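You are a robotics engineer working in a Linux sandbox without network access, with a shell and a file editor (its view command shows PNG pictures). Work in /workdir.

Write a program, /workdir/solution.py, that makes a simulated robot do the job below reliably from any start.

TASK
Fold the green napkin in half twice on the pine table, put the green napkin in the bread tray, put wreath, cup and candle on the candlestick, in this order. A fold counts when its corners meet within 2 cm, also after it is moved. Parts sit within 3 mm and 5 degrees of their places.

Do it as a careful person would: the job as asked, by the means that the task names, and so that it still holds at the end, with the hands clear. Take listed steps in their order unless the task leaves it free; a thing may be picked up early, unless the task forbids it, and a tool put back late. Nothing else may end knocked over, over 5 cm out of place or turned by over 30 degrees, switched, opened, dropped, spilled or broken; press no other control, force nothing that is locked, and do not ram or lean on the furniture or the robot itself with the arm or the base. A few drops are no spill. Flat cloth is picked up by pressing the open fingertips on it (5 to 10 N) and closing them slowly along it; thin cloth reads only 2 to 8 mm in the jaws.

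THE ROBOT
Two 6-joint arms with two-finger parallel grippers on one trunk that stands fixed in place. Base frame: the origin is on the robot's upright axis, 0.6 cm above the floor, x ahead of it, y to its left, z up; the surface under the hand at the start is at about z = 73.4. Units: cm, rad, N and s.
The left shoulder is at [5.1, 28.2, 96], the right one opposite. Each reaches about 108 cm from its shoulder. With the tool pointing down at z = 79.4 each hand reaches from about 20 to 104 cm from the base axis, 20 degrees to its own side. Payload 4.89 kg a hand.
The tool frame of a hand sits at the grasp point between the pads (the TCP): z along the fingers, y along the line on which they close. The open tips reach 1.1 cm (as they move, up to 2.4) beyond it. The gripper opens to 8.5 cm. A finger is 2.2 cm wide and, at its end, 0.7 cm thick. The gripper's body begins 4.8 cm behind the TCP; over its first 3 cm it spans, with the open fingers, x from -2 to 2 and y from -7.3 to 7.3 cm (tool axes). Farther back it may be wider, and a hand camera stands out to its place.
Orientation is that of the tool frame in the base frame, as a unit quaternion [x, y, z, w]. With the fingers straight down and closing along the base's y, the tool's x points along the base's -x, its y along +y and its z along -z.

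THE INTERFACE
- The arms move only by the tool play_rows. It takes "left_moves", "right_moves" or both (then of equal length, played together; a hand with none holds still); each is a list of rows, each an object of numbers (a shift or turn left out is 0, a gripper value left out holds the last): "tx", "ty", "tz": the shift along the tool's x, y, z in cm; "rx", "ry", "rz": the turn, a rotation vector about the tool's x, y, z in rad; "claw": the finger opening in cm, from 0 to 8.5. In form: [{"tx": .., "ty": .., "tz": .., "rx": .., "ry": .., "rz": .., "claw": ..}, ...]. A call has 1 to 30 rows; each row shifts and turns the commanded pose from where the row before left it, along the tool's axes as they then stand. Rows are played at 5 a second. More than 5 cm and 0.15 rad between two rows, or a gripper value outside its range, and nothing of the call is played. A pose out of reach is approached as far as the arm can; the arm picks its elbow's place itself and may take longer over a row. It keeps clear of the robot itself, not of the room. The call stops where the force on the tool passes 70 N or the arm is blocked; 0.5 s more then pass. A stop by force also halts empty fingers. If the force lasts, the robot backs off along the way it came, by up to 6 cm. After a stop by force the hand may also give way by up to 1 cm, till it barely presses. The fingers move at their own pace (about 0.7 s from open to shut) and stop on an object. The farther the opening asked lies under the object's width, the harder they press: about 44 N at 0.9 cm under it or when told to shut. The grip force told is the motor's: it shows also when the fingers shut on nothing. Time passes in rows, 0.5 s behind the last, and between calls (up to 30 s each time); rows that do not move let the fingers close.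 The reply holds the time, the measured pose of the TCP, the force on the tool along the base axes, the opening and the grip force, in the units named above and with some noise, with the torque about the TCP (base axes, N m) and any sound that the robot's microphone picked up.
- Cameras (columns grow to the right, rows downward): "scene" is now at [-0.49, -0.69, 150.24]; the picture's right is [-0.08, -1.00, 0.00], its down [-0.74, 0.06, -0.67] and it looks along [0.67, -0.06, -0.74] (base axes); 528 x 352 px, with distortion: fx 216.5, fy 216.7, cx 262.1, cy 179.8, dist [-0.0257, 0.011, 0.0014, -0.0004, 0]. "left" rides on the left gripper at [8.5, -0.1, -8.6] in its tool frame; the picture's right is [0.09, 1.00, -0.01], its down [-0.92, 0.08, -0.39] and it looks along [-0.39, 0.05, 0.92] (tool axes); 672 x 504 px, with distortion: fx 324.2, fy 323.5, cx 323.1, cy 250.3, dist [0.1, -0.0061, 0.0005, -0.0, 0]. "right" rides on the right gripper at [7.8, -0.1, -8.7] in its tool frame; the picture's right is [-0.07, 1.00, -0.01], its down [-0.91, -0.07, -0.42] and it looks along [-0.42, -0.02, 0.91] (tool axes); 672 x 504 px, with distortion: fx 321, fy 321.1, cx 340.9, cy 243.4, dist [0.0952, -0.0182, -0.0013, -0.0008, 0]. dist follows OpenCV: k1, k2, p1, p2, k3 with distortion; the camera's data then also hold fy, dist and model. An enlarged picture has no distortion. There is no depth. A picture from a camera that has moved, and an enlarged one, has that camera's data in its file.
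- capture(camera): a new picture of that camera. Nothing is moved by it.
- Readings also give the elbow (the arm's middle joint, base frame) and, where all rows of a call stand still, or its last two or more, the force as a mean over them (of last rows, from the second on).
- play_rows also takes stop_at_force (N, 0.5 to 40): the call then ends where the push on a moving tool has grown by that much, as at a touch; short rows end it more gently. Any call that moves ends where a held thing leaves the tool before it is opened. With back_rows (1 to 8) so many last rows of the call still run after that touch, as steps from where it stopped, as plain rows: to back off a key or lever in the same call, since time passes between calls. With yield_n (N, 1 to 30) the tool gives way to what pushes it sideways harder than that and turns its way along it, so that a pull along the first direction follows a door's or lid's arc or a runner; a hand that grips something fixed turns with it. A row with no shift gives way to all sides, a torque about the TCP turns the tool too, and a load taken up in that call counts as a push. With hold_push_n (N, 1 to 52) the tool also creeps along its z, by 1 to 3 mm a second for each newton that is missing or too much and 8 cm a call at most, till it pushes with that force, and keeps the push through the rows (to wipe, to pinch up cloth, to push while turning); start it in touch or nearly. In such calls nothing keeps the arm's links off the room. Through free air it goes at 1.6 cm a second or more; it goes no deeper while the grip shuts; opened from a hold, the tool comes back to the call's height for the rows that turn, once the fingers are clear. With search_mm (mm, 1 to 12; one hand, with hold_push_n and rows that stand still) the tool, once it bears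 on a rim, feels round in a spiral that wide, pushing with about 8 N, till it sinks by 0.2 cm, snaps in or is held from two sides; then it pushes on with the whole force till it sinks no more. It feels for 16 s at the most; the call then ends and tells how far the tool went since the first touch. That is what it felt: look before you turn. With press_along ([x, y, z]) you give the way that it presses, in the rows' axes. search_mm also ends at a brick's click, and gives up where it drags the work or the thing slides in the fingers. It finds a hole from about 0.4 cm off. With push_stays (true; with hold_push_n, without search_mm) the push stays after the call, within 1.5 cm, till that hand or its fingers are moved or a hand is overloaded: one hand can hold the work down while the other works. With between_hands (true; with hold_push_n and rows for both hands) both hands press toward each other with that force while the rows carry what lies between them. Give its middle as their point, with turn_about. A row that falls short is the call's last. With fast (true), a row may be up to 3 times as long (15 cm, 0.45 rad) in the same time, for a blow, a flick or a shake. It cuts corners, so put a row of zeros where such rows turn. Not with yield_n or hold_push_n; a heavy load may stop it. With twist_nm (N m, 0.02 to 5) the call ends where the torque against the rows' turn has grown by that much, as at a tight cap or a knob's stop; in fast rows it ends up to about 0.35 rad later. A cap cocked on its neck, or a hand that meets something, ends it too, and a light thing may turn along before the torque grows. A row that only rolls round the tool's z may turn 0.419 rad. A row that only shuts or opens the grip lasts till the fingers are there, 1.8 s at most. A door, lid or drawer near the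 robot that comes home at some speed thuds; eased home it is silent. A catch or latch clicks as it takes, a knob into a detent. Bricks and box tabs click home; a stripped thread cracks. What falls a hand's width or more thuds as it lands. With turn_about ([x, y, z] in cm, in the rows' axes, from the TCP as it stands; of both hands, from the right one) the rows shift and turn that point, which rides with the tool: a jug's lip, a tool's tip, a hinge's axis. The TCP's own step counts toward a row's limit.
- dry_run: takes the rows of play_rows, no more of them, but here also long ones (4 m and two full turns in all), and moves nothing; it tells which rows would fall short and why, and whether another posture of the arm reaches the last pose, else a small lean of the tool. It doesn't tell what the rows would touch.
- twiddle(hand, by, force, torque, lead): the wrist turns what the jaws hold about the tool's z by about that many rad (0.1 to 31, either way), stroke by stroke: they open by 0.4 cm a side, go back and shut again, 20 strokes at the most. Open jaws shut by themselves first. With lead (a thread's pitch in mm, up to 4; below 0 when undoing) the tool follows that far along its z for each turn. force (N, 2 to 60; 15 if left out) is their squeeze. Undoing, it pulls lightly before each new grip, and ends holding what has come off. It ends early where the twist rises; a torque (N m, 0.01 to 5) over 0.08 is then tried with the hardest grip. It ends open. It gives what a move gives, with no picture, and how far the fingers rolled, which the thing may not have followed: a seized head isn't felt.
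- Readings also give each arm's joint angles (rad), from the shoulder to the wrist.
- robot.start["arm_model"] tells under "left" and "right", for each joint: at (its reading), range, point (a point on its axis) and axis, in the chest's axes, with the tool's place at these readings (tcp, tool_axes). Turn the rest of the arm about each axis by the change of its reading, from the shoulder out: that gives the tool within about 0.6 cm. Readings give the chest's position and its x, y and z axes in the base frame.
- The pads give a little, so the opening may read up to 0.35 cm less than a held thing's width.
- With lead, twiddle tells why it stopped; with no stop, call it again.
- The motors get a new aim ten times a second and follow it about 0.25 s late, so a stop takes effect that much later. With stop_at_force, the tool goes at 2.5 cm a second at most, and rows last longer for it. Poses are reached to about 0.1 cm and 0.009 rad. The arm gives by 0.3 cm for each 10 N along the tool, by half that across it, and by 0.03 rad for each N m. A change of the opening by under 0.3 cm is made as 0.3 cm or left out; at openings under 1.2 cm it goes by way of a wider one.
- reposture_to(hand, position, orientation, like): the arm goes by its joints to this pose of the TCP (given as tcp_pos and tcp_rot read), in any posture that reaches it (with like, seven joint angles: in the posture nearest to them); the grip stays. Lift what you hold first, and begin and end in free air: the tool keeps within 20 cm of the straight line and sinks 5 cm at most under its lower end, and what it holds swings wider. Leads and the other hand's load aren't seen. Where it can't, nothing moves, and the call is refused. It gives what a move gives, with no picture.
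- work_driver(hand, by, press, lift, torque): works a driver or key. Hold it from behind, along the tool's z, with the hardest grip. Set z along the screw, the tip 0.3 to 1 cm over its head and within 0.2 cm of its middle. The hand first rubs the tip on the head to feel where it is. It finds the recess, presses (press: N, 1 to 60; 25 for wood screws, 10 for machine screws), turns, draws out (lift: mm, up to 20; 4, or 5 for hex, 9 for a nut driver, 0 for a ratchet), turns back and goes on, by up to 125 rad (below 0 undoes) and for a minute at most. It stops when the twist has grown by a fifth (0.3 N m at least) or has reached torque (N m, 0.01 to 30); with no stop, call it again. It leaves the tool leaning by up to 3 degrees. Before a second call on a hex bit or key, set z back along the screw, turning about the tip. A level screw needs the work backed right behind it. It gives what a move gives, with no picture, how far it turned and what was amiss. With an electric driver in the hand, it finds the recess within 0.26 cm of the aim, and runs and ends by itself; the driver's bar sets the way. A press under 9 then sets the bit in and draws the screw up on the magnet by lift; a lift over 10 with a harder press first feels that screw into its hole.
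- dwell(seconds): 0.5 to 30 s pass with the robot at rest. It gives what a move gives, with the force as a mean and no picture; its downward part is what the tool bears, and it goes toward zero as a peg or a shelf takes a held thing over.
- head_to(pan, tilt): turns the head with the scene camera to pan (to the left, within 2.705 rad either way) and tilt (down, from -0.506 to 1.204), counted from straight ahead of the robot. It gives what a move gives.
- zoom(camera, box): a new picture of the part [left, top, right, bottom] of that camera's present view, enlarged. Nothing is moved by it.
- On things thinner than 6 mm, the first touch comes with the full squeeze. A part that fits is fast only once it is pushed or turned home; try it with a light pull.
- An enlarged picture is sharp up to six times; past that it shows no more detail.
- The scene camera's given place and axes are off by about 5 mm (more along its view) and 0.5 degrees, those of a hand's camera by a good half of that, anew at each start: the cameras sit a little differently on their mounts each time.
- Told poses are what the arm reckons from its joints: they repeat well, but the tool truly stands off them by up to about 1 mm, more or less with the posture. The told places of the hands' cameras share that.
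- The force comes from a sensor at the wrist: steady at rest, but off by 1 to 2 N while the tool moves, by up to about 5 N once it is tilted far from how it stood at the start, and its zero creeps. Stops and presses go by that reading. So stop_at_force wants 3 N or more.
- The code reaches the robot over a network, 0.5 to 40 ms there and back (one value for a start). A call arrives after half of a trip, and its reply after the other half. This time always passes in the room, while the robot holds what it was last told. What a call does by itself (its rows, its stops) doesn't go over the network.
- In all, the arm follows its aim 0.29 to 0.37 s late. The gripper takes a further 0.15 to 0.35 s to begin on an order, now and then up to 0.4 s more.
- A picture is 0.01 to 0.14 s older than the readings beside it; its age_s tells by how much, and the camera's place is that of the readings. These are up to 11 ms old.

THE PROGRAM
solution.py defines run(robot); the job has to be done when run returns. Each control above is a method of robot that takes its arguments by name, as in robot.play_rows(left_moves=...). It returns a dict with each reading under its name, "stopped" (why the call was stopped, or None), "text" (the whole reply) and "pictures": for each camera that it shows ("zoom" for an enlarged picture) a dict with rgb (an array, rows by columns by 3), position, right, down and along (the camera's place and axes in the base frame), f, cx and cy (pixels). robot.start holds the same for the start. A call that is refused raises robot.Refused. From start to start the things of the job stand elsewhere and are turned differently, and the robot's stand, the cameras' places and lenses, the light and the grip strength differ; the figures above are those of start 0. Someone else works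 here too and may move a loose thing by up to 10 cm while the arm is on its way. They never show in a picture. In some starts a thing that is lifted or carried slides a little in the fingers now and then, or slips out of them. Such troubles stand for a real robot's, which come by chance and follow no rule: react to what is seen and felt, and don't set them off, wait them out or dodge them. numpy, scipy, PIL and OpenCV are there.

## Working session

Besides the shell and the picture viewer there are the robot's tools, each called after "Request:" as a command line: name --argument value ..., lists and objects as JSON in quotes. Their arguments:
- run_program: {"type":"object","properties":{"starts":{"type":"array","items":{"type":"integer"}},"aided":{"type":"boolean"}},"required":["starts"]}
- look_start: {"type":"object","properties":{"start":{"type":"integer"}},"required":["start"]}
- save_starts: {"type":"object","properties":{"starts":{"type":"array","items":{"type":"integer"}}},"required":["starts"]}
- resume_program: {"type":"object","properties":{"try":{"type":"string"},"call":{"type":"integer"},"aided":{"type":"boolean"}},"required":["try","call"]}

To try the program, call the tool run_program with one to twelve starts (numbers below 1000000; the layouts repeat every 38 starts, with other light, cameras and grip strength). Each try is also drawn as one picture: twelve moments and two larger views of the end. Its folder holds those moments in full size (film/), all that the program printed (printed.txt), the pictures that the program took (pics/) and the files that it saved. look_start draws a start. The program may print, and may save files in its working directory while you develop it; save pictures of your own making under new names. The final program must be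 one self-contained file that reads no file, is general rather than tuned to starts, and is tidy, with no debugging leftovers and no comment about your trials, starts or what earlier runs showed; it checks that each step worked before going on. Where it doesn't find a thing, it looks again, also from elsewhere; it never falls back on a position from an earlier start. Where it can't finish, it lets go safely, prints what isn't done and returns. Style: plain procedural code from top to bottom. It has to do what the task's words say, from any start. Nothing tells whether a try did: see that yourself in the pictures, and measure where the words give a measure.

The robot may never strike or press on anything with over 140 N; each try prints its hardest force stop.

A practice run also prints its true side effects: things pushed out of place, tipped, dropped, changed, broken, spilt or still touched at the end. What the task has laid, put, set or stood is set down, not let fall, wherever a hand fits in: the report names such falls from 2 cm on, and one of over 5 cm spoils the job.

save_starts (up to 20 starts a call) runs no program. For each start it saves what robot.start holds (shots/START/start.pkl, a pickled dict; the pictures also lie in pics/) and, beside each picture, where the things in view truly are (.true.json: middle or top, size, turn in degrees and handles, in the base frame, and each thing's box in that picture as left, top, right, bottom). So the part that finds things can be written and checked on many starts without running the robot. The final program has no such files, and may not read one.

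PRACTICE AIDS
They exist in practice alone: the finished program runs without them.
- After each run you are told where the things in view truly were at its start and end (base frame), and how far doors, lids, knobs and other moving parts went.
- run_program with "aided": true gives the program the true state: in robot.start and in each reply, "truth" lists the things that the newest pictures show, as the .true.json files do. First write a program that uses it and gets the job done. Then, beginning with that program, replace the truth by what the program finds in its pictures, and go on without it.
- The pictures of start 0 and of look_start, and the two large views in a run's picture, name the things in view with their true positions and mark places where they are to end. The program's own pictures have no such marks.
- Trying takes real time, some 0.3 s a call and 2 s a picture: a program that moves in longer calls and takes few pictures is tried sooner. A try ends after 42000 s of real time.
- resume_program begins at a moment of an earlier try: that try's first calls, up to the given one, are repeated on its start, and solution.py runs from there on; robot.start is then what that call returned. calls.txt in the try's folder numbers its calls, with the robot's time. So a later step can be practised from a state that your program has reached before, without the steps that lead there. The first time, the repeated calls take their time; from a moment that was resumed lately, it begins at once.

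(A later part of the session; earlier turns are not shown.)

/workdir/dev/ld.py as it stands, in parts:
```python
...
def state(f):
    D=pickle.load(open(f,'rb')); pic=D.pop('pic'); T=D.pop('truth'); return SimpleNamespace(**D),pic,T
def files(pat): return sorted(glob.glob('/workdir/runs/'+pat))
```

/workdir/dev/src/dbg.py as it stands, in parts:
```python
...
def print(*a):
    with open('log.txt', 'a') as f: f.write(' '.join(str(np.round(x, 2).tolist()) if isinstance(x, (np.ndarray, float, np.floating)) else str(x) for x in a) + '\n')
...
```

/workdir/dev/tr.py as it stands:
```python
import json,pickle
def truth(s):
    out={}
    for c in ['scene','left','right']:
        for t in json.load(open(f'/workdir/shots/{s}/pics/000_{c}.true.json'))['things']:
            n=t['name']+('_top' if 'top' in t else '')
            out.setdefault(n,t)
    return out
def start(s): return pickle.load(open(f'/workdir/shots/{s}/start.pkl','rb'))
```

```bash
cd /workdir/dev && cat src/40_cloth.py
```

```text
# ---------------------------------------------------------------- sliding the napkin

def look_round(job):
    """Notes where the candlestick stands, and maps how far each place is from the nearest thing beside the napkin."""
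    job.socket = at_height(search(job, STICK.name, [None, *PART_VIEWS], find_round_thing, STICK), 2 * STICK.radius)
    park(job)
    points, _, masks = table_map(job, look_at_table(job), 0.8)
    free = masks["bare"] | (outside(points, job.napkin) < 1) & ~masks["dark"] | (points[..., 0] < 1)
    taken = ndimage.binary_opening(~free, iterations=2)
    job.room = (ndimage.distance_transform_edt(~taken) - ndimage.distance_transform_edt(taken)) * PITCH


def plan_slide(job, turn, forward):
    """Shifts for the steps of a turn about the napkin's middle that keep it off the things round it."""
    centre = job.napkin.mean(axis=0)
    count = int(np.ceil(max(abs(turn) / 0.057, abs(forward) / 0.9, 4)))
    hem = np.vstack([np.linspace(*side, 20) for side in sides(job.napkin)])
    detours, steps = grid(np.zeros(3), 10, 0.5), grid(np.zeros(3), 1, 0.5)
    effort = 0.5 * (steps ** 2).sum(axis=2)
    costs = [1e6 * np.any(detours, axis=2)]
    for share in np.arange(1, count + 1) / count:
        points = moved(hem, centre, turn * share, [forward * share, 0, 0]) + detours[:, :, None]
        cells = np.moveaxis(points - job.middle, -1, 0)[:2] / PITCH + len(job.room) // 2
        room = ndimage.map_coordinates(job.room, cells, order=1, mode="nearest").min(axis=2)
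        crowding = np.maximum(2.5 - room, 0) ** 2 + np.maximum(-3 - points[..., 0].min(axis=2), 0) ** 2
        costs.append(ndimage.grey_erosion(costs[-1], structure=-effort, mode="nearest") + crowding)
    aside = 0.02 * (centre[1] + detours[..., 1]) ** 2   # both hands reach best straight ahead
    way = [detours.reshape(-1, 3)[np.argmin(costs[-1] + aside + 1e6 * np.abs(detours[..., 0]))]]
    for cost in costs[-2::-1]:
        step = detours - way[0]
        total = cost + 0.5 * (step ** 2).sum(axis=2) + 1e6 * (np.abs(step).max(axis=2) > 1)
        way.insert(0, detours.reshape(-1, 3)[np.argmin(total)])
    way = np.array(way)
    way[1:-1] = (way[:-2] + way[1:-1] + way[2:]) / 3
    print("  plan", turn, forward, way[count // 3, :2], way[-1, :2], costs[-1][20].min())  #DBG
    return [(turn * k / count, detour + [forward * k / count, 0, 0]) for k, detour in enumerate(way)]


def near_hem(corners):
    """The middle of the side that is to go over the table's edge, and the heading from there into the cloth."""
    return (corners[0] + corners[1]) / 2, heading_of(corners[3] - corners[0])


def near_corner(corners):
    """The corner that is to go over the table's edge, and the heading from there into the cloth."""
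    return corners[0], heading_of(sum((corners[k] - corners[0]) / np.linalg.norm(corners[k] - corners[0]) for k in (1, 3)))


def hover(job, presses):
    """Brings the half-open hands over the places where they are to press."""
    rise(job, presses)
    for z in (CLEAR - 2, 7):
        move(job, {hand: (place + z * UP, axes) for hand, (place, axes) in presses.items()}, claw=6)


def slide(job, presses, turn, forward):
    """Presses the fingertips lightly on the napkin, and turns and shifts it on the table."""
    centre, way = job.napkin.mean(axis=0), plan_slide(job, turn, forward)
    move(job, presses, step=1.2, claw=6)
    paths = {hand: [(moved(pose(job, hand)[0], centre, angle, by), turn_z(angle) @ pose(job, hand)[1]) for angle, by in way]
             for hand in presses}
    follow(job, paths, hold_push_n=4.5)
    shift(job, presses, 7 * UP, step=3)
    job.napkin = moved(job.napkin, centre, *way[-1])


def slide_to_edge(job, leading_part, overhang, spots):
    """Slides the napkin till a part of it sticks out over the table's edge.

    A hand's spot on the cloth is a place (x, y) and a yaw, counted from that part.
    """
    slides = 0
    for _ in range(10):
        find_napkin(job)
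        napkin_truth(job, "~slide", job.napkin[:, :2].round(1), job.dbg)  #DBG
        anchor, heading = leading_part(job.napkin)
        front = job.napkin[job.napkin[:, 0] < anchor[0] + 5, 0]
        if np.abs(front + overhang).max() < 0.3 + 0.15 * slides and abs(heading) < 0.1:
            napkin_truth(job, "at edge", slides)  #DBG
            return
        presses = {hand: tips_at(at_height(anchor, 0.3) + turn_z(heading) @ [x, y, 0], turn_z(heading + yaw) @ DOWN, 6)
                   for hand, (x, y, yaw) in spots.items()}
        if any(np.linalg.norm(pose(job, hand)[0] - presses[hand][0] - 7 * UP) > 2 for hand in presses):
            hover(job, presses)
        else:
            ahead = moved(anchor, job.napkin.mean(axis=0), -heading, 0)[0]
            slide(job, presses, -heading, -ahead - overhang - 0.2)
            slides += 1
    raise RuntimeError("the napkin could not be brought to the table's edge")


# ---------------------------------------------------------------- folding

def jaws_at(hand, point, tilt, skew=0.0, opening=0.0, heading=0.0):
    """The tool pose that has the jaws across a hem, with the near fingertip at a point (the far one if opening < 0).

    Tilt leans the fingers along the heading; skew leans them outward, which lifts the camera at the outer side.
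    """
    frame = turn_z(heading) @ turn_y(-tilt)
    axes = frame @ turn_x(SIDE[hand] * skew) @ turn_z(-SIDE[hand] * np.pi / 2) @ DOWN
    return tips_at(point + frame @ [opening / 2, 0, 0.9 * abs(np.sin(skew))], axes, abs(opening))


def scoop(job, grips, overhang):
    """Brings one finger of each hand up under the cloth that sticks out over the edge, and shuts the other on it."""
    def at(x, z, opening):
        return {hand: jaws_at(hand, np.array([x, grip.y, z]), 0.65, grip.skew, opening) for hand, grip in grips.items()}

    move(job, at(-overhang - 1.4, 6, 8), claw=8)
    move(job, at(-overhang - 1.4, -overhang - 0.7, 8), step=2.5)
    move(job, at(-0.6, -overhang - 0.7, 8), step=1)
    move(job, at(-0.6, 0.5, 8), step=0.7)
    openings = [7, 6, 5, 4, 3, 2, 0, 0, 0, 0]
    follow(job, {hand: [at(0.2 - 0.1 * opening, 0.5, opening)[hand] for opening in openings] for hand in grips}, openings)


def holds_cloth(job, hands):
    return all(0.05 < gap(job, hand) < 1 for hand in hands)


def choose_grip(job, hand, inset, least_skew):
    """Where a hand takes the near hem, and leans that keep the whole fold in reach and clear of the candlestick."""
    near_left, near_right = job.napkin[:2]
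    x, y, _ = near_left + inset * along(heading_of(near_right - near_left))
    leans = [(skew, tilt) for skew in least_skew + np.arange(0, 0.75, 0.1) for tilt in np.arange(-0.7, 0.05, 0.1)]
    for skew, tilt in sorted(leans, key=sum):
        way = [(-3.6, 6, 0.65, 8), (-3.6, -2.9, 0.65, 8), (0, 16, 0.3, 0), (22, 7, tilt, 0), (26, 1, tilt, 0),
               (30, 1, tilt, 0), (34.5, 2, tilt, 0), (33.5, 8, tilt / 2, 0)]
        poses = [jaws_at(hand, np.array([ahead, y, z]), lean, skew, opening) for ahead, z, lean, opening in way]
        if clear_of_stick(job, poses) and in_reach(job, {hand: poses}):
            print("  grip", hand, y, -x, skew, tilt)  #DBG
            return SimpleNamespace(y=y, depth=-x, inset=inset, skew=skew, tilt=tilt)
    raise RuntimeError("the napkin's hem is out of the hands' reach")


def take_hem(job, insets, least_skew):
    """Takes the near hem with both hands, at the given distances from its left end."""
    rise(job, HANDS)
    move(job, {hand: jaws_at(hand, np.array([4, job.napkin[:2, 1].mean() + 18 * SIDE[hand], 13]), 0.3) for hand in HANDS})
    grips = {hand: choose_grip(job, hand, inset, least_skew) for hand, inset in zip(HANDS, insets)}
    scoop(job, grips, 2)
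    napkin_truth(job, "~closed", gap(job, "left"), gap(job, "right"))  #DBG
    return grips


def hem_to(job, grips, x, z):
    move(job, {hand: jaws_at(hand, np.array([x, grip.y, z]), 0.3, grip.skew) for hand, grip in grips.items()}, step=1.5)


def lay_back(job, grips, far):
    """Lays the napkin flat again, its far hem staying at this x, lets go and draws it back onto the table."""
    length = side_lengths(job.napkin)[3]
    if pose(job, "left")[0][0] > 5:
        hem_to(job, grips, 20, 14)
        hem_to(job, grips, 7, 17)
    hem_to(job, grips, far - length + 1, 1)
    play(job, {hand: [{"claw": 3}, {}, {}] for hand in HANDS})
    shift(job, HANDS, np.array([-3, 0, 5]), step=1)
    job.napkin = job.napkin + [far - job.napkin[3, 0], 0, 0]
    presses = {"right": tips_at(at_height(job.napkin[2:].mean(axis=0), 0.3) - [9, 0, 0], DOWN, 6)}
    park(job, ["left"])
    hover(job, presses)
    slide(job, presses, 0, length + 2 - far)


def hems_meet(job, grips, far_hem):
    """Whether both hand cameras see the lower hem as far ahead of the fingers as the upper one reaches into them."""
    for hand, grip in grips.items():
        place, axes = pose(job, hand)
        ahead = hem_points(job, look(job, hand), *far_hem, 3.5) - place - tip_reach(0) * axes[:, 2]
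        ahead = ahead[np.abs(ahead[:, 1]) < 5, 0]
        print("  hem ahead", hand, len(ahead), len(ahead) and np.median(ahead) - grip.depth)  #DBG
        if len(ahead) and not -1.3 < np.median(ahead) - grip.depth < 2.2:
            return False
    return holds_cloth(job, HANDS)


def lay_over(job, grips):
    """Lifts the held hem, lays it on the far one and lets go. Lays it back and returns False if that goes wrong."""
    if not holds_cloth(job, HANDS):
        lay_back(job, grips, job.napkin[3, 0])
        return False
    hem_to(job, grips, 0, 16)
    width, length = side_lengths(job.napkin)[2:]
    lower = track_outline(job, rectangle(job.napkin.mean(axis=0) + [1, 0, 0], near_hem(job.napkin)[1], length / 2, width))
    napkin_truth(job, "~lifted", lower is not None and lower[2:, :2].round(1), job.dbg)  #DBG
    if lower is None or not holds_cloth(job, HANDS):
        lay_back(job, grips, job.napkin[3, 0] - 9)
        return False
    ahead, across = along(near_hem(lower)[1]), along(heading_of(lower[2] - lower[3]))

    def paths(way):
        """Poses for points (x past the place where the hems would meet, z, share of the tilt, opening)."""
        return {hand: [jaws_at(hand, at_height(lower[3], z) + grip.inset * across + (x - grip.depth - V["back"]) * ahead + [0, SIDE[hand] * V["spread"], 0],
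                               share * grip.tilt, grip.skew, -opening) for x, z, share, opening in way]
                for hand, grip in grips.items()}

    move(job, {hand: path[0] for hand, path in paths([(-17.5, 17, 0, 0)]).items()}, step=1.5)
    arc = [(8.75 * (share + np.sin(share * np.pi / 2) - 2), 1.1 + 7.95 * (1 - share + np.cos(share * np.pi / 2)),
            min(1.5 * share, 1), 0) for share in np.arange(1, 21) / 20]
    follow(job, paths(arc + [(x, 1.1, 1, 0) for x in (1, 2, 3)]))   # the last stretch pulls the crease tight
    napkin_truth(job, "~laid")  #DBG
    if not hems_meet(job, grips, lower[2:] + 3.5 * ahead):
        lay_back(job, grips, lower[3, 0] + 3.5)
        return False
    stroke = [(3, 1.1), (3, 1.1), (3, 1.1), (3.5, 1.1), (4.2, 1.1), (5, 1.1), (6, 1.3), (7, 2.1)]
    follow(job, paths([(3, 1.1, 1, 0.75)] + [(x, z, 1, 1.5) for x, z in stroke]), 1.5)
    move(job, {hand: path[0] for hand, path in paths([(6, 8, 0.5, 0)]).items()})
    job.napkin = lower + 3.5 * ahead
    return True


def fold(job, spots, insets, least_skew):
    """Folds the napkin in half, its first side onto the opposite one. Then its left side counts as the first."""
    for _ in range(3):
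        look_round(job)
        slide_to_edge(job, near_hem, 2, spots)
        half = side_lengths(job.napkin) / [1, 2, 1, 2]
        if lay_over(job, take_hem(job, insets, least_skew)):
            park(job)
            find_napkin(job)
            fold_truth(job, side_lengths(job.napkin) - half)  #DBG
            if np.any(side_lengths(job.napkin) - half > [2.2, 1.4, 2.2, 1.4]):
                break
            job.napkin = np.roll(job.napkin, 1, axis=0)
            return
        V["back"] = 0.1  #DBG
    raise RuntimeError("the napkin's corners do not meet")


def fold_first(job):
    V.update(V1)  #DBG
    fold(job, {"left": (6.5, 14, -1), "right": (6.5, -14, 1)}, (2, side_lengths(job.napkin)[0] - 2), 0)


def fold_second(job):
    for far in (33, 30, 27, 24):
        if in_reach(job, {"right": [tips_at([far, job.napkin[:, 1].mean() + 4, 7], turn_z(2.07) @ DOWN)]}):
            break
    V.update(V2); print("  far", far)  #DBG
    fold(job, {"left": (7, 3, 0.5), "right": (far, 3, 2.07)}, (2.5, 15.7), -0.15)


# ---------------------------------------------------------------- the tray

def find_tray(job, picture):
    return find_patch(job, picture, "dark", 29, 29, 1.5)


def tray_has_moved(job, tray):
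    """Whether bare table shows where the tray stood."""
    points, _, masks = table_map(job, look_at_table(job), 1.5)
    print("  bare in tray", (ndimage.binary_opening(masks["bare"], iterations=2) & (outside(points, tray) < -1.5)).sum() * PITCH ** 2)  #DBG
    return (ndimage.binary_opening(masks["bare"], iterations=2) & (outside(points, tray) < -1.5)).sum() * PITCH ** 2 > 25


def napkin_in_tray(job, tray):
    """Whether a square of cloth lies within the tray's rim."""
    cloth = find_patch(job, look_at_table(job), "cloth", 20, 20, 1.5)
    print("  in tray", cloth is not None and (outside(cloth, tray).round(1), side_lengths(cloth)[:2].round(1)))  #DBG
    return cloth is not None and outside(cloth, tray).max() < 0.5


def over_tray(tray, x, z, tilt, opening=0.0):
    """A pose of the right hand on the tray's diagonal, which runs from its near left to its far right corner."""
    heading = wrap(heading_of(tray[1] - tray[0]), np.pi / 2) - np.pi / 4
    return jaws_at("right", at_height(tray.mean(axis=0), z) + x * along(heading), tilt, 0, opening, heading)


def lay_in_tray(job, tray):
    """Lets the hanging napkin down in the tray's far corner, draws it out along the diagonal and lets go."""
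    for _ in range(4):
        move(job, {"right": over_tray(tray, 15, 30, 0.1)}, step=2.5)
        if not holds_cloth(job, ["right"]):
            return
        seen = find_tray(job, look_at_table(job))
        if seen is not None:
            tray = seen
        check(job, "tray", tray.mean(axis=0), seen is not None, side_lengths(tray)[:2])  #DBG
        move(job, {"right": over_tray(tray, 15, 30, 0.1)}, step=1.5)
        for x, z, tilt in V["lay"]:
            move(job, {"right": over_tray(tray, x, z, tilt)}, step=1.5)
        if not tray_has_moved(job, tray):
            break
    napkin_truth(job, "~laid")  #DBG
    way = [(0, 0, 0.7), (0, 0, 1.5), (0, 0, 1.5), (0.5, 0, 1.5), (1.2, 0, 1.5), (2, 0.2, 1.5), (3, 0.8, 1.5), (4, 2, 1.5), (5, 5, 1.5)]
    follow(job, {"right": [over_tray(tray, x - back, z + up, tilt, opening) for back, up, opening in way]}, 1.5)
    if V["pat"]:
        fold_truth(job)  #DBG
        for x, opening in V["pat"]:
            heading = wrap(heading_of(tray[1] - tray[0]), np.pi / 2) - np.pi / 4
            move(job, {"right": tips_at(at_height(tray.mean(axis=0), 7) + x * along(heading), turn_z(heading) @ DOWN, opening)}, claw=opening)
            shift(job, ["right"], -6.2 * UP, step=0.5, stop_at_force=4)
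            shift(job, ["right"], 6 * UP)


def put_in_tray(job):
    """Carries the folded napkin by its four corners, so that they stay together."""
    for _ in range(4):
        tray = search(job, "tray", TRAY_VIEWS, find_tray)
        park(job)
        if napkin_in_tray(job, tray):
            look(job, "scene", tray); fold_truth(job); check(job, "napkin", tc(job, "tray") if fresh(job) else 0 * UP)  #DBG
            job.napkin = tray
            return
        look_round(job)
        slide_to_edge(job, near_corner, 3, {"right": (9.5, 0, np.pi / 2)})
        y = job.napkin[0, 1]
        scoop(job, {"right": SimpleNamespace(y=y, skew=0)}, 3)
        napkin_truth(job, "closed", gap(job, "right"))  #DBG
        move(job, {"right": jaws_at("right", np.array([8, y, 30]), 0.2)}, step=2)
        lay_in_tray(job, tray)
    raise RuntimeError("the napkin does not lie in the tray")
```

```bash
cd /workdir/dev && cat src/60_parts.py
```

```text
# ---------------------------------------------------------------- the candlestick

def slanted(heading, lean=SLANT):
    """Tool axes with the fingers pointing down and along a heading, the camera on the upper side."""
    return turn_z(heading) @ turn_y(-lean) @ turn_z(np.pi) @ DOWN


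def free_heading(job, place, at_stick=False):
    """A heading from which the slanted left hand can come down on a place."""
    for heading in (0.6, 1.0, 0.35, 1.4, -0.35, -0.6, 1.9, -1.0, -1.5, 2.4):
        poses = [tips_at(at_height(place, z) + along(heading), slanted(heading)) for z in (15, 8, 1)]
        if (at_stick or clear_of_stick(job, poses)) and in_reach(job, {"left": poses}):
            return heading
    raise RuntimeError("a part is out of the hand's reach")


def camera_over(job, place, z, heading, **options):
    """Puts the left camera straight above a place, with the fingertips at the given height."""
    axes = slanted(heading)
    goal = at_height(place - axes @ job.left_camera, z - axes[2, 2] * tip_reach(0))
    return move(job, {"left": (goal, axes)}, **options)


def locate(job, thing, place=None):
    """Brings the left camera over a round thing. Returns its middle, its radius and the hand's heading."""
    for attempt in range(5):
        if attempt or place is None:
            place = search(job, thing.name, PART_VIEWS[max(attempt - 1, 0):], find_round_thing, thing)
        heading = free_heading(job, place, thing is STICK)
        rise(job, ["left"])
        camera_over(job, place, 13, heading, claw=8.5)
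        found = look_for_circles(job, "left", at_height(place, thing.height), thing.rims, 1.5)
        if found:
            check(job, thing.name, found[0], found[1], job.dbg, heading)  #DBG
            return *found, heading
        print("  no circles", thing.name, job.dbg)  #DBG
    raise RuntimeError(f"the {thing.name} was not found")


def locate_stick(job):
    """Finds the top of the socket. The candlestick is as tall as its foot is wide."""
    place, radius, job.stick_heading = locate(job, STICK, job.socket)
    if not job.wreathed:
        job.socket = at_height(place, 2 * radius - 0.08)
    elif np.linalg.norm((place - job.socket)[:2]) > 0.2:   # the bare foot gave the finer measure
        job.socket = at_height(place, job.socket[2])


def ring_grip(ring, bottom, heading):
    """The tool pose that holds wreath or cup with the middle of its underside at a given place."""
    return tips_at(bottom + ring.grip * UP + 0.7 * along(heading), slanted(heading), ring.width)


def holds(job, width):
    return abs(gap(job, "left") - width) < 0.7


def let_go(job, opening):
    set_claw(job, "left", opening)
    shift(job, ["left"], 1.5 * UP, step=1)
    job.picked_at = None


def put_back(job):
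    """Sets down what the left hand still holds where it was picked up."""
    if job.picked_at and gap(job, "left") > 1:
        for place, axes in (pose(job, "left"), job.picked_at):
            move(job, {"left": (at_height(place, CLEAR + 8), axes)}, step=3)
        move(job, {"left": (job.picked_at[0] + 2 * UP, job.picked_at[1])}, step=3)
        shift(job, ["left"], -2.3 * UP, step=0.3, stop_at_force=4)
        let_go(job, min(gap(job, "left") + 2, 8.5))
    job.picked_at = None


def pick_ring(job, ring):
    place, _, heading = locate(job, ring)
    move(job, {"left": ring_grip(ring, at_height(place, 3), heading)})
    found = look_for_circles(job, "left", place, ring.rims, 1)
    if not found:
        return False
    move(job, {"left": ring_grip(ring, at_height(found[0], 0), heading)}, claw=7, step=0.6, stop_at_force=12)
    set_claw(job, "left", ring.width - 1.2)
    print("  grip", gap(job, "left"), job.now["left_grasp_force"])  #DBG
    job.picked_at = pose(job, "left")
    if not holds(job, ring.width):
        let_go(job, 7.5)
    rise(job, ["left"], step=2)
    return holds(job, ring.width)


def centre_ring(job, ring):
    """Holds the ring right over the socket, and checks through its hole that the socket is still there."""
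    move(job, {"left": ring_grip(ring, job.socket + 1.5 * UP, job.stick_heading)}, step=3)
    for _ in range(3):
        picture = look(job, "left", circle(job.socket + 3 * UP, 4))
        rim = find_circles(job, picture, job.socket + (1.5 + ring.height) * UP, ring.rims, 1.2)
        if not holds(job, ring.width) or not rim:
            return False
        check(job, ring.name, rim[0], job.dbg)  #DBG
        error = at_height(job.socket - rim[0], 0)
        if np.linalg.norm(error) < 0.06:
            break
        shift(job, ["left"], error)
    socket = find_circles(job, picture, job.socket, SOCKET_RIMS, 0.8)
    print("  socket", socket and socket[0] - job.socket, job.dbg)  #DBG
    return bool(socket) and np.linalg.norm(socket[0] - job.socket) < 0.5


def lower_ring(job, ring):
    """Lowers the held ring till it rests, feeling for the way if it catches, and lets go."""
    seated = ring_grip(ring, job.socket * [1, 1, ring.seat], job.stick_heading)[0][2]
    for _ in range(3):
        shift(job, ["left"], (seated - 0.8 - pose(job, "left")[0][2]) * UP, step=0.35, stop_at_force=4)
        place, axes = pose(job, "left")
        print("  above seat", place[2] - seated)  #DBG
        if place[2] < seated + 1.0 or not holds(job, ring.width):
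            let_go(job, 7.5)
            return
        play(job, {"left": [{}] * 3}, hold_push_n=8, search_mm=5, press_along=(-UP @ axes).tolist())


def fit_ring(job, ring):
    """One try at taking wreath or cup from the table to its seat."""
    if pick_ring(job, ring) and centre_ring(job, ring):
        lower_ring(job, ring)
    put_back(job)


def wreath_offset(job):
    """How far the wreath sits off the candlestick's axis, seen from above. None if it isn't on it."""
    centre = job.socket * [1, 1, WREATH.seat] + 0.3 * UP
    points = grid(centre, 6.5, 0.05)
    distance = np.linalg.norm(points - centre, axis=-1)
    leaves = is_green(cv2.GaussianBlur(colours(job, look(job, "left", circle(centre, 7)), points), (3, 3), 0))
    leaves = ndimage.binary_opening(leaves, iterations=2) & (distance < 6) | (distance < 2.3)
    print("  leaves", leaves.sum() * 0.05 ** 2)  #DBG
    return at_height(points[leaves].mean(axis=0) - centre, 0) if leaves.sum() * 0.05 ** 2 > 28 else None


def put_wreath(job):
    nudges = 0
    for _ in range(8):
        locate_stick(job)
        offset = wreath_offset(job)
        if offset is None:
            fit_ring(job, WREATH)
            continue
        job.wreathed = True
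        print("  offset", offset); result(job, "wreath")  #DBG
        if np.linalg.norm(offset) < (0.2, 0.24, 0.3)[min(nudges, 2)]:
            return
        move(job, {"left": ring_grip(WREATH, job.socket + offset, job.stick_heading)}, claw=7.5)
        shift(job, ["left"], (WREATH.seat - 1) * job.socket[2] * UP, step=0.5, stop_at_force=8)
        set_claw(job, "left", WREATH.width - 1.2)
        shift(job, ["left"], 0.6 * UP - offset, step=0.3)
        lower_ring(job, WREATH)
        nudges += 1
    raise RuntimeError("the wreath does not sit in its place")


def cup_is_seated(job):
    """Whether the scene camera finds the cup's rim round the socket at the height of its seat."""
    park(job)
    rim = job.socket * [1, 1, CUP.seat] + CUP.height * UP
    found = look_for_circles(job, "scene", rim, CUP.rims, 1.5)
    print("  cup rim", found and found[0] - rim, job.dbg); result(job, "cup")  #DBG
    return bool(found) and np.linalg.norm(found[0] - rim) < 0.7


def put_cup(job):
    for _ in range(5):
        fit_ring(job, CUP)
        if cup_is_seated(job):
            return
        locate_stick(job)
        if cup_is_seated(job):
            return
    raise RuntimeError("the cup does not sit in its place")


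def candle_outline(job, picture, start, end, across):
    """Middles and widths of the red body on cuts along a line, one per millimetre. The width is 0 where there is none."""
    points = np.linspace(start, end, round(np.linalg.norm(end - start) / 0.1))[:, None] + np.arange(-3, 3, 0.03)[:, None] * across
    rgb = cv2.blur(np.nan_to_num(colours(job, picture, points)), (3, 3))
    redness = rgb @ [1, -2, 1] / (rgb[..., 0] + 20)
    red = redness > max(0.2, (np.percentile(redness, 93) + max(np.percentile(redness, 40), 0)) / 2)
    red = ndimage.binary_closing(ndimage.binary_opening(red, np.ones((3, 9))), np.ones((1, 25)))
    counts = red.sum(axis=1)
    return (points * red[..., None]).sum(axis=1) / np.maximum(counts, 1)[:, None], 0.03 * counts


def find_lying_candle(job, centre, heading):
    """The middle of the candle's blunt foot and the heading from its point to the foot, or None."""
    picture = look(job, "left", circle(centre, 10))
    middles, widths = candle_outline(job, picture, centre - 10 * along(heading), centre + 10 * along(heading), along(heading + np.pi / 2))
    body, shaft = np.flatnonzero(widths > 0.6), middles[np.abs(widths - CANDLE_WIDTH) < 0.4]
    if not 120 < len(body) < 170 or len(shaft) < 80 or body[0] < 3 or body[-1] > len(widths) - 4:
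        return None
    heading = heading_of(shaft[-40:].mean(axis=0) - shaft[:40].mean(axis=0))
    if widths[body[:12]].sum() > widths[body[-12:]].sum():
        body, heading = body[::-1], wrap(heading + np.pi)
    return shaft.mean(axis=0) + (middles[body[-1]] - shaft.mean(axis=0)) @ along(heading) * along(heading), heading


def pick_candle(job):
    """Takes the candle by its middle. Returns its foot and its axis in the tool frame, or None."""
    corners = search(job, "candle", PART_VIEWS, find_patch, "red", 2.3, 13.8, 1.4)
    start, end = sides(corners)[np.argmax(side_lengths(corners))]
    centre, heading = corners.mean(axis=0), heading_of(end - start) % np.pi
    for z in (13, 13, 6):
        for lean in (SLANT, 0.45, 0.2, 0):
            poses = [tips_at(at_height(centre - back * along(heading), height), slanted(heading, lean))
                     for back, height in ((4 * lean, z), (0, 1))]
            if clear_of_stick(job, poses) and in_reach(job, {"left": poses}):
                break
        move(job, {"left": poses[0]}, claw=8.5)
        found = find_lying_candle(job, centre, heading)
        if not found:
            return None
        foot, heading = found
        centre = foot - 7.2 * along(heading)
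    check(job, "candle", centre, heading, lean)  #DBG
    set_claw(job, "left", 3.8)
    tips = at_height(centre, 0.7 + 1.1 * np.sin(lean)) + 1.2 * lean * along(heading)
    move(job, {"left": tips_at(tips + 2.5 * UP, slanted(heading, lean))})
    shift(job, ["left"], -2.5 * UP, step=0.4, stop_at_force=6)
    set_claw(job, "left", 0)
    place, axes = job.picked_at = pose(job, "left")
    print("  grip", gap(job, "left"), job.now["left_grasp_force"], place - tips_at(tips, axes)[0])  #DBG
    if not holds(job, CANDLE_WIDTH):
        let_go(job, min(gap(job, "left") + 2, 8.5))
    rise(job, ["left"], step=2)
    return SimpleNamespace(foot=(foot - place) @ axes, axis=-along(heading) @ axes) if holds(job, CANDLE_WIDTH) else None


def sight_candle(job, picture):
    """The plane through the camera that holds the upright candle's axis, and the heights of its ends. Or None."""
    eye = camera_pose(job, picture)[0]
    across = along(heading_of(job.socket - eye) + np.pi / 2)
    middles, widths = candle_outline(job, picture, job.socket + UP, job.socket + 18 * UP, across)
    full = np.abs(widths - CANDLE_WIDTH) < 0.35
    if full.sum() < 25:
        return None
    shaft = middles[np.abs(widths - np.median(widths[full])) < 0.1]
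    slope = (eye[2] - job.socket[2]) / np.linalg.norm((eye - job.socket)[:2])
    heights = middles[widths > 0.6, 2]
    return SimpleNamespace(eye=eye, normal=np.linalg.svd(shaft - eye)[2][2],
                           foot=heights[0] + 0.42 * CANDLE_WIDTH * slope, top=heights[-1])


def crossing(eyes, normals, z):
    """The point at this height on two planes."""
    return np.linalg.solve([*normals, UP], [normals[0] @ eyes[0], normals[1] @ eyes[1], z])


def measure_candle(job):
    """The upright candle's foot, axis and top height, and the socket if it shows, from two cameras. Or None."""
    column = np.vstack([circle(job.socket - UP, 3), circle(job.socket + 17 * UP, 3)])
    pictures = [look(job, camera, column) for camera in ("left", "scene")]
    views = [sight_candle(job, picture) for picture in pictures]
    if not all(views):
        print("  views", views)  #DBG
        return None
    eyes = [view.eye for view in views]
    foot, above = (crossing(eyes, [view.normal for view in views], views[1].foot + z) for z in (0, 1))
    rims = [find_circles(job, picture, job.socket, SOCKET_RIMS, 0.8) for picture in pictures]
    socket = None
    if all(rims):
        socket = crossing(eyes, [np.cross(rim[0] - eye, UP) for rim, eye in zip(rims, eyes)], job.socket[2])
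    print("  candle off", foot - job.socket, np.degrees(above - foot)[:2], views[0].foot - views[1].foot, "top", views[1].top - job.socket[2], "socket", socket is not None and socket - job.socket); result(job, "candle")  #DBG
    return SimpleNamespace(foot=foot, axis=(above - foot) / np.linalg.norm(above - foot), top=views[1].top, socket=socket)


def line_up_candle(job, held):
    """Turns the candle upright and brings its foot right over the socket."""
    for heading in (-0.9, -0.7, -0.5, -0.3, -0.1):
        axes = turn_z(heading) @ turn_y(np.arcsin(-held.axis[2]) - np.pi / 2) @ DOWN
        if in_reach(job, {"left": [(job.socket + z * UP - axes @ held.foot, axes) for z in (5, -3)]}):
            break
    shift(job, ["left"], 7 * UP, step=3)
    move(job, {"left": (job.socket + 5 * UP - axes @ held.foot, axes)}, step=3)
    for _ in range(5):
        if not holds(job, CANDLE_WIDTH):
            return False
        move(job, {"left": (job.socket + 2.5 * UP - axes @ held.foot, axes)}, step=0.5, stop_at_force=6)
        seen = measure_candle(job)
        if not seen or seen.socket is None:
            return False
        job.socket = seen.socket
        place, axes = pose(job, "left")
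        held.foot, held.axis = (seen.foot - place) @ axes, seen.axis @ axes
        error = np.linalg.norm((seen.foot - job.socket)[:2])
        if error < 0.06 and np.linalg.norm(seen.axis[:2]) < 0.02:
            break
        axes = Rotation.from_rotvec(np.cross(seen.axis, UP)).as_matrix() @ axes
    return error < 0.3


def push_candle_home(job, held):
    """Lowers the candle into the socket, presses it upright to the bottom and lets go."""
    place, axes = pose(job, "left")
    level = job.socket[2] - (axes @ held.foot)[2]   # the tool's height when the foot is at the socket's rim
    shift(job, ["left"], (level - 3.3 - place[2]) * UP, step=0.25, stop_at_force=4)
    for _ in range(4):
        depth = level - pose(job, "left")[0][2]
        print("  depth", depth)  #DBG
        if not holds(job, CANDLE_WIDTH):
            break
        feel = {} if depth > 1.5 else {"search_mm": 2 if depth > 0.4 else 5}
        play(job, {"left": [{}] * 4}, hold_push_n=15, press_along=(-UP @ axes).tolist(), **feel)
        seen = measure_candle(job)
        if seen and np.linalg.norm(seen.axis[:2]) > 0.02:
            shift(job, ["left"], -np.linalg.norm(held.foot) * at_height(seen.axis, 0), step=0.2)
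        elif level - pose(job, "left")[0][2] > 1.8:
            break
    print("  depth", level - pose(job, "left")[0][2]); result(job, "candle")  #DBG
    if level - pose(job, "left")[0][2] > 1.8 or not holds(job, CANDLE_WIDTH):
        let_go(job, 6)
        shift(job, ["left"], 2 * UP - 7 * along(heading_of(axes[:, 2])), step=2, claw=8.5)


def candle_stands(job):
    seen = measure_candle(job)
    return bool(seen) and np.linalg.norm(seen.axis[:2]) < 0.085 and abs(seen.top / job.socket[2] - 2.2) < 0.08


def put_candle(job):
    for _ in range(5):
        held = pick_candle(job)
        if held and line_up_candle(job, held):
            push_candle_home(job, held)
            if not job.picked_at and candle_stands(job):
                return
        put_back(job)
        locate_stick(job)
    raise RuntimeError("the candle does not stand in the socket")
```

```bash
cd /workdir/dev && cat src/90_run.py src/dbg.py ld.py ed.py m3.py; ls /workdir/runs | tail -20; ls /workdir/runs/027_start14 | head -80; cat /workdir/runs/027_start14/log.txt | cut -c1-250
```

```text
# ---------------------------------------------------------------- the job

def let_go_safely(job):
    """Sets down whatever the hands still hold."""
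    put_back(job)
    for hand in HANDS:
        if holds_cloth(job, [hand]):
            shift(job, [hand], (3.5 - pose(job, hand)[0][2]) * UP, step=0.5, stop_at_force=4)
            set_claw(job, hand, 4)


def run(robot):
    job = SimpleNamespace(robot=robot, now=robot.start, origin=np.array([0, 0, 73.8]), axes=np.eye(3),
                          middle=np.array([65.0, 0, 0]), socket=None, wreathed=False, picked_at=None,
                          mount_error={camera: np.zeros(6) for camera in ("scene", *HANDS)})
    job.robot = Spy(robot); variant(job)  #DBG
    steps = [("finding the table and the napkin", survey), ("the first fold", fold_first), ("the second fold", fold_second),
             ("napkin in the tray", put_in_tray), ("wreath on the candlestick", put_wreath),
             ("cup on the candlestick", put_cup), ("candle in the candlestick", put_candle)]
    try:
        while steps:
            steps[0][1](job)
            steps.pop(0)
    except (RuntimeError, robot.Refused) as trouble:
        print(f"Stopped because {trouble}. Not done: {', '.join(name for name, _ in steps)}.")
        print(traceback.format_exc())  #DBG
        let_go_safely(job)
    park(job)


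# ---- development aids
import pickle, traceback
def print(*a):
    with open('log.txt', 'a') as f: f.write(' '.join(str(np.round(x, 2).tolist()) if isinstance(x, (np.ndarray, float, np.floating)) else str(x) for x in a) + '\n')
TRUTH = {}
FULL = {'candlestick': 'brass candlestick', 'wreath': 'leaf wreath', 'cup': 'drip cup', 'candle': 'red candle', 'tray': 'bread tray', 'napkin': 'green napkin'}
def note(r):
    for t in r.get('truth', []): TRUTH[t['name'] + ('_top' if 'top' in t else '')] = t
    return r
class Spy:
    def __init__(s, robot): s.r = robot; s.aided = 'truth' in robot.start; note(robot.start); s.stale = True
    def __getattr__(s, k): return getattr(s.r, k)
    def capture(s, **k): s.stale = False; return note(s.r.capture(**k))
    def play_rows(s, **k): s.stale = True; return s.r.play_rows(**k)
def fresh(job):
    if job.robot.aided and job.robot.stale: job.robot.capture(camera='scene')
    return job.robot.aided
def tc(job, name): return (np.array(TRUTH[FULL[name]]['centre']) - job.origin) @ job.axes
def check(job, name, place, *more):
    print('  t', job.now['time'], name, 'seen off', (place - (tc(job, name) if fresh(job) else 0))[:2], *more)
def result(job, name):
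    if fresh(job):
        t = TRUTH[FULL[name]]; s = TRUTH[FULL['candlestick']]
        print('  t', job.now['time'], 'RESULT', name, (tc(job, name) - tc(job, 'candlestick'))[:2], 'bottom/s', round((t['foot_top_z'][0] - s['foot_top_z'][0]) / s['size'][2], 3), 'tilt', t['tilt'], 's', s['size'][2])
def napkin_truth(job, tag, *more):
    if not fresh(job): return print('t', job.now['time'], tag, *more)
    t = TRUTH['green napkin']; C = (np.array(t['own_corners']) - job.origin) @ job.axes
    if not ORDER: ORDER.extend(int(np.argmin(np.linalg.norm(C - c, axis=1))) for c in job.napkin)
    C = C[ORDER]
    print('t', job.now['time'], tag, ' '.join('%.1f,%.1f' % tuple(c[:2]) for c in C), 'top %.1f' % (t['top_z'] - job.origin[2]), *more)
    return C
_look = look; COUNT = [0]
def look(job, camera, points=None):
    pic = _look(job, camera, points); COUNT[0] += 1
    names = [f.name for f in traceback.extract_stack()[:-1] if not f.name.startswith(('look', '<', 'search'))]
    state = {k: v for k, v in vars(job).items() if k not in ('robot', 'now', 'dbg', 'room')}
    pickle.dump({'pic': pic, 'truth': dict(TRUTH), **state, 'now': {k: v for k, v in job.now.items() if k.startswith(('left_', 'right_', 'time'))}}, open('%03d_%s_%s.pkl' % (COUNT[0], names[-1], camera), 'wb'))
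    return pic
_play = play
def play(job, rows, **options):
    why = _play(job, rows, **options)
    if why and 'as was asked' not in why: print('  t', job.now['time'], 'ENDED', why[:80], [l[:200] for l in job.now['text'].split('\n') if 'out of reach' in l], [f.name for f in traceback.extract_stack()[-6:-1]])
    return why
def fold_truth(job, *more):
    if not fresh(job): return print('t', job.now['time'], 'FOLD', *more)
    t = TRUTH['green napkin']; C = ((np.array(t['own_corners']) - job.origin) @ job.axes)[ORDER]
    print('t', job.now['time'], 'FOLD', ' '.join('%.1f,%.1f,%.1f' % tuple(c) for c in C), '| pairs %.1f %.1f' % (np.linalg.norm(C[0] - C[3]), np.linalg.norm(C[1] - C[2])), 'max %.2f' % np.linalg.norm(C[:, None] - C, axis=2).max(), 'top %.1f' % (t['top_z'] - job.origin[2]), *more)
ORDER = []
V = {}; V1 = dict(back=0.1, spread=0.15); V2 = dict(back=0.1, spread=0.0)
import pickle,glob,re,time,os,sys
src=''.join(open(f).read() for f in sorted(glob.glob('/workdir/dev/src/[0-9]*.py')))
exec(src)
def load(d,n): return pickle.load(open(f'{d}/{n}.pkl','rb'))
def newjob(origin=(0,0,74),axes=np.eye(3)):
    return SimpleNamespace(origin=np.array(origin,float),axes=axes,mount_error={c:np.zeros(6) for c in ('scene',)+HANDS},middle=np.array([65.,0,0]))
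sys.path.insert(0,'/workdir/dev')
import tr
def shot(s):
    T=tr.truth(s); st=tr.start(s); tb=T['pine table_top']; F=turn_z(np.radians(tb['yaw']+180)); O=np.array(tb['top'])-35*F[:,0]; O-=F[:,1]*(O@F[:,1])
    job=newjob(O,F); job.middle=np.array([30.,0,0]); pics={}
    for c,p in st['pictures'].items(): pics[c]={**p,'camera':c,'mount':np.column_stack([p['right'],p['down'],p['along']])}
    return job,pics,T
def jobof(D):
    job=newjob(D['origin'],D['axes']); job.mount_error=D['mount_error']; job.middle=np.array([30.,0,0]); job.now=D['now']; return job
def tpos(job,T,n): return (np.array(T[n]['centre'])-job.origin)@job.axes if n in T else None
np.set_printoptions(precision=2,suppress=True,linewidth=200)
def sheet(ims,per,name='v.png'):
    ims=[np.nan_to_num(i).clip(0,255).astype(np.uint8) for i in ims]
    while len(ims)%per: ims.append(ims[0]*0)
    cv2.imwrite('/workdir/dev/'+name,np.vstack([np.hstack(ims[i:i+per]) for i in range(0,len(ims),per)])[:,:,::-1])
def state(f):
    D=pickle.load(open(f,'rb')); pic=D.pop('pic'); T=D.pop('truth'); return SimpleNamespace(**D),pic,T
def files(pat): return sorted(glob.glob('/workdir/runs/'+pat))
import os
os.chdir('/workdir/dev/src')
def sub(f,a,b,new):
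    s=open(f).read(); i=s.index(a); j=s.index(b,i) if b else len(s); open(f,'w').write(s[:i]+new+s[j:])
def rep(f,a,b):
    s=open(f).read(); assert a in s,a; open(f,'w').write(s.replace(a,b))
import sys,pickle,cv2,numpy as np,glob,os
W=int(sys.argv[1]); H=W*3//4; ims=[]
for f in [f for n in sys.argv[2:] for f in sorted(glob.glob('/workdir/runs/'+n+'.pkl'))]:
    im=pickle.load(open(f,'rb'))['pic']['rgb']; k=min(W/im.shape[1],H/im.shape[0]); im=cv2.resize(im,None,fx=k,fy=k,interpolation=cv2.INTER_AREA); o=np.zeros((H,W,3),np.uint8); o[:im.shape[0],:im.shape[1]]=im[:H,:W]
    cv2.putText(o,f[14:-4].replace('_start','/'),(5,15),0,0.45,(255,255,0),1); ims.append(o)
per=min(len(ims),max(1,2000//W))
while len(ims)%per: ims.append(ims[0]*0)
cv2.imwrite('/workdir/dev/v.png',np.vstack([np.hstack(ims[i:i+per]) for i in range(0,len(ims),per)])[:,:,::-1])
023_start28
024_start23
024_start28
024_start31
024_start5
025_start10
025_start19
025_start30
026_start13
026_start19
026_start26
026_start30
026_start31
026_start4
027_start14
027_start16
027_start21
027_start26
027_start33
027_start8
001_survey_scene.pkl
002_survey_left.pkl
003_survey_right.pkl
004_survey_left.pkl
005_survey_right.pkl
006_survey_left.pkl
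007_survey_right.pkl
008_survey_left.pkl
009_survey_right.pkl
010_survey_left.pkl
011_survey_right.pkl
012_survey_scene.pkl
013_survey_left.pkl
014_survey_right.pkl
015_survey_left.pkl
016_survey_right.pkl
017_survey_left.pkl
018_survey_right.pkl
019_survey_left.pkl
020_survey_right.pkl
021_survey_left.pkl
022_survey_right.pkl
023_survey_scene.pkl
024_survey_left.pkl
025_survey_right.pkl
026_survey_left.pkl
027_survey_right.pkl
028_survey_left.pkl
029_survey_right.pkl
030_survey_left.pkl
031_survey_right.pkl
032_survey_left.pkl
033_survey_right.pkl
034_survey_scene.pkl
035_survey_scene.pkl
036_survey_left.pkl
037_fold_scene.pkl
038_fold_scene.pkl
039_track_outline_scene.pkl
040_track_outline_left.pkl
041_track_outline_right.pkl
042_track_outline_scene.pkl
043_track_outline_left.pkl
044_track_outline_right.pkl
045_track_outline_scene.pkl
046_track_outline_left.pkl
047_track_outline_right.pkl
048_track_outline_scene.pkl
049_track_outline_left.pkl
050_track_outline_right.pkl
051_track_outline_scene.pkl
052_track_outline_left.pkl
053_track_outline_right.pkl
054_track_outline_scene.pkl
055_track_outline_left.pkl
056_track_outline_right.pkl
057_hems_meet_left.pkl
058_hems_meet_right.pkl
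059_track_outline_scene.pkl
060_track_outline_left.pkl
061_track_outline_right.pkl
calls.txt
film
film.png
log.txt
pics
printed.txt
solution.py
variant 14 {'lay': [(15, 26, 0.1), (4, 22.5, 0.4), (-5, 13.5, 0.7), (-10.5, 1.5, 0.7)], 'pat': []}
calib 616 0.06
t 75.8 ~slide 3.4,25.0 5.3,-14.9 45.2,-13.1 43.3,26.9 top 0.6 [[3.4, 24.9], [5.3, -15.0], [41.4, -13.3], [39.4, 26.6]] [110, 96, 0, 108]
t 85.8 ~slide 3.4,25.0 5.3,-14.9 45.2,-13.1 43.3,26.9 top 0.6 [[3.3, 24.9], [5.3, -15.1], [41.3, -13.3], [39.4, 26.6]] [86, 36, 1, 44]
  plan -0.05 -6.47 [-0.33, 0.5] [0.0, 0.5] 22.1
t 91.8 ~slide -1.8,25.6 0.5,-13.8 38.1,-12.2 34.5,27.6 top 2.0 [[-1.0, 24.7], [1.8, -13.5], [38.2, -11.9], [34.6, 27.1]] [0, 17, 33, 29]
t 95.2 ~slide -1.8,25.6 0.5,-13.8 38.1,-12.2 34.5,27.6 top 2.0 [[-0.7, 24.8], [1.6, -13.3], [38.3, -12.4], [34.7, 26.9]] [0, 27, 29, 35]
  plan -0.06 -2.63 [0.17, -0.33] [0.0, 0.0] 5.95
t 100.4 ~slide -1.8,26.6 -1.6,-12.4 34.4,-13.5 33.3,26.6 top 2.1 [[-1.9, 25.8], [-2.1, -11.8], [34.7, -14.1], [33.4, 26.0]] [0, 28, 29, 36]
t 100.4 at edge -1.8,26.6 -1.6,-12.4 34.4,-13.5 33.3,26.6 top 2.1 2
  grip left 23.8 1.95 0.1 -0.7
  grip right -12.22 2.06 0.0 -0.7
t 112.1 ~closed 0.5,25.3 -0.5,-11.0 33.5,-13.5 32.4,26.5 top 1.9 0.21 0.17
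t 115.0 ~lifted 0.1,25.4 -0.8,-10.9 25.2,-12.7 22.9,27.1 top 17.8 [[25.4, -12.7], [22.8, 27.2]] [19, 46, 83, 52]
t 122.3 ~laid 23.6,27.1 24.4,-9.6 27.1,-12.6 25.1,27.3 top 3.4
  hem ahead left 1 -0.68
  hem ahead right 1 -1.07
t 130.8 FOLD 23.3,26.7,1.6 25.7,-9.1,2.7 27.1,-12.8,0.1 25.2,27.2,0.1 | pairs 2.5 4.7 max 40.02 top 2.7 [2.1, 2.76, -0.08, 1.95]
Stopped because the napkin's corners do not meet. Not done: the first fold, the second fold, napkin in the tray, wreath on the candlestick, cup on the candlestick, candle in the candlestick.
Traceback (most recent call last):
  File "solution.py", line 1234, in run
    steps[0][1](job)
    ~~~~~~~~~~~^^^^^
  File "solution.py", line 792, in fold_first
    fold(job, {"left": (6.5, 14, -1), "right": (6.5, -14, 1)}, (2, side_lengths(job.napkin)[0] - 2), 0)
    ~~~~^^^^^^^^^^^^^^^^^^^^^^^^^^^^^^^^^^^^^^^^^^^^^^^^^^^^^^^^^^^^^^^^^^^^^^^^^^^^^^^^^^^^^^^^^^^^^^^
  File "solution.py", line 787, in fold
    raise RuntimeError("the napkin's corners do not meet")
RuntimeError: the napkin's corners do not meet
```

```bash
cd /workdir/dev && cat > t14.py <<'E'
exec(open('/workdir/dev/ld.py').read())
for f in files('027_start14/*scene.pkl')+files('027_start14/0[0-3]*_left.pkl'):
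    job,pic,T=state(f)
    t=T['green napkin']
    print(f[-28:], job.now['time'], np.array(t['own_corners'])[:,:2].round(1).tolist(), round(t['top_z'],2), T['bread tray']['centre'], T['bread tray'].get('tilt'), T['bread tray'].get('foot_top_z'))
E
python3 t14.py | sort; python3 m3.py 660 '027_start14/001*' '027_start14/012*' '027_start14/034*' '027_start14/035*' '027_start14/026*' '027_start14/027*' '027_start14/045*' '027_start14/046*' '027_start14/047*'
```

```text
/039_track_outline_scene.pkl 75.8 [[43.7, 24.3], [45.0, -15.6], [84.9, -14.4], [83.6, 25.6]] 73.8 [69.8, -31.5, 74.4] 0 [73.3, 75.6]
/042_track_outline_scene.pkl 85.8 [[43.7, 24.3], [45.0, -15.6], [84.9, -14.4], [83.6, 25.6]] 73.8 [69.8, -31.5, 74.4] 0 [73.3, 75.6]
/045_track_outline_scene.pkl 91.8 [[38.5, 25.0], [40.2, -14.4], [77.8, -13.4], [74.8, 26.5]] 75.2 [66.6, -29.4, 74.4] 0 [73.3, 75.6]
/048_track_outline_scene.pkl 95.2 [[38.5, 25.0], [40.2, -14.4], [77.8, -13.4], [74.8, 26.5]] 75.2 [66.6, -29.4, 74.4] 0 [73.3, 75.6]
/051_track_outline_scene.pkl 100.4 [[38.5, 26.0], [38.1, -13.0], [74.1, -14.6], [73.6, 25.5]] 75.3 [66.6, -29.4, 74.4] 0 [73.3, 75.6]
/054_track_outline_scene.pkl 115.0 [[40.4, 24.8], [38.9, -11.5], [64.9, -13.7], [63.2, 26.2]] 91.0 [66.6, -29.4, 74.4] 0 [73.3, 75.6]
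/059_track_outline_scene.pkl 130.8 [[63.6, 25.7], [65.5, -10.1], [66.8, -13.8], [65.5, 26.2]] 75.9 [66.6, -29.4, 74.4] 0 [73.3, 75.6]
7_start14/037_fold_scene.pkl 75.8 [[43.7, 24.3], [45.0, -15.6], [84.9, -14.4], [83.6, 25.6]] 73.8 [69.8, -31.5, 74.4] 0 [73.3, 75.6]
7_start14/038_fold_scene.pkl 75.8 [[43.7, 24.3], [45.0, -15.6], [84.9, -14.4], [83.6, 25.6]] 73.8 [69.8, -31.5, 74.4] 0 [73.3, 75.6]
_start14/002_survey_left.pkl 5.1 [[43.7, 24.3], [45.0, -15.6], [84.9, -14.4], [83.6, 25.6]] 73.8 [69.8, -31.5, 74.4] 0 [73.3, 75.6]
_start14/004_survey_left.pkl 8.0 [[43.7, 24.3], [45.0, -15.6], [84.9, -14.4], [83.6, 25.6]] 73.8 [69.8, -31.5, 74.4] 0 [73.3, 75.6]
_start14/006_survey_left.pkl 11.7 [[43.7, 24.3], [45.0, -15.6], [84.9, -14.4], [83.6, 25.6]] 73.8 [69.8, -31.5, 74.4] 0 [73.3, 75.6]
_start14/008_survey_left.pkl 14.1 [[43.7, 24.3], [45.0, -15.6], [84.9, -14.4], [83.6, 25.6]] 73.8 [69.8, -31.5, 74.4] 0 [73.3, 75.6]
_start14/010_survey_left.pkl 15.7 [[43.7, 24.3], [45.0, -15.6], [84.9, -14.4], [83.6, 25.6]] 73.8 [69.8, -31.5, 74.4] 0 [73.3, 75.6]
_start14/013_survey_left.pkl 29.9 [[43.7, 24.3], [45.0, -15.6], [84.9, -14.4], [83.6, 25.6]] 73.8 [69.8, -31.5, 74.4] 0 [73.3, 75.6]
_start14/015_survey_left.pkl 32.6 [[43.7, 24.3], [45.0, -15.6], [84.9, -14.4], [83.6, 25.6]] 73.8 [69.8, -31.5, 74.4] 0 [73.3, 75.6]
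_start14/017_survey_left.pkl 36.5 [[43.7, 24.3], [45.0, -15.6], [84.9, -14.4], [83.6, 25.6]] 73.8 [69.8, -31.5, 74.4] 0 [73.3, 75.6]
_start14/019_survey_left.pkl 39.0 [[43.7, 24.3], [45.0, -15.6], [84.9, -14.4], [83.6, 25.6]] 73.8 [69.8, -31.5, 74.4] 0 [73.3, 75.6]
_start14/021_survey_left.pkl 40.6 [[43.7, 24.3], [45.0, -15.6], [84.9, -14.4], [83.6, 25.6]] 73.8 [69.8, -31.5, 74.4] 0 [73.3, 75.6]
_start14/024_survey_left.pkl 54.8 [[43.7, 24.3], [45.0, -15.6], [84.9, -14.4], [83.6, 25.6]] 73.8 [69.8, -31.5, 74.4] 0 [73.3, 75.6]
_start14/026_survey_left.pkl 57.6 [[43.7, 24.3], [45.0, -15.6], [84.9, -14.4], [83.6, 25.6]] 73.8 [69.8, -31.5, 74.4] 0 [73.3, 75.6]
_start14/028_survey_left.pkl 61.4 [[43.7, 24.3], [45.0, -15.6], [84.9, -14.4], [83.6, 25.6]] 73.8 [69.8, -31.5, 74.4] 0 [73.3, 75.6]
_start14/030_survey_left.pkl 63.8 [[43.7, 24.3], [45.0, -15.6], [84.9, -14.4], [83.6, 25.6]] 73.8 [69.8, -31.5, 74.4] 0 [73.3, 75.6]
_start14/032_survey_left.pkl 65.3 [[43.7, 24.3], [45.0, -15.6], [84.9, -14.4], [83.6, 25.6]] 73.8 [69.8, -31.5, 74.4] 0 [73.3, 75.6]
_start14/036_survey_left.pkl 75.8 [[43.7, 24.3], [45.0, -15.6], [84.9, -14.4], [83.6, 25.6]] 73.8 [69.8, -31.5, 74.4] 0 [73.3, 75.6]
start14/001_survey_scene.pkl 3.0 [[43.7, 24.3], [45.0, -15.6], [84.9, -14.4], [83.6, 25.6]] 73.8 [69.8, -31.5, 74.4] 0 [73.3, 75.6]
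start14/012_survey_scene.pkl 26.0 [[43.7, 24.3], [45.0, -15.6], [84.9, -14.4], [83.6, 25.6]] 73.8 [69.8, -31.5, 74.4] 0 [73.3, 75.6]
start14/023_survey_scene.pkl 51.0 [[43.7, 24.3], [45.0, -15.6], [84.9, -14.4], [83.6, 25.6]] 73.8 [69.8, -31.5, 74.4] 0 [73.3, 75.6]
start14/034_survey_scene.pkl 75.8 [[43.7, 24.3], [45.0, -15.6], [84.9, -14.4], [83.6, 25.6]] 73.8 [69.8, -31.5, 74.4] 0 [73.3, 75.6]
start14/035_survey_scene.pkl 75.8 [[43.7, 24.3], [45.0, -15.6], [84.9, -14.4], [83.6, 25.6]] 73.8 [69.8, -31.5, 74.4] 0 [73.3, 75.6]
```

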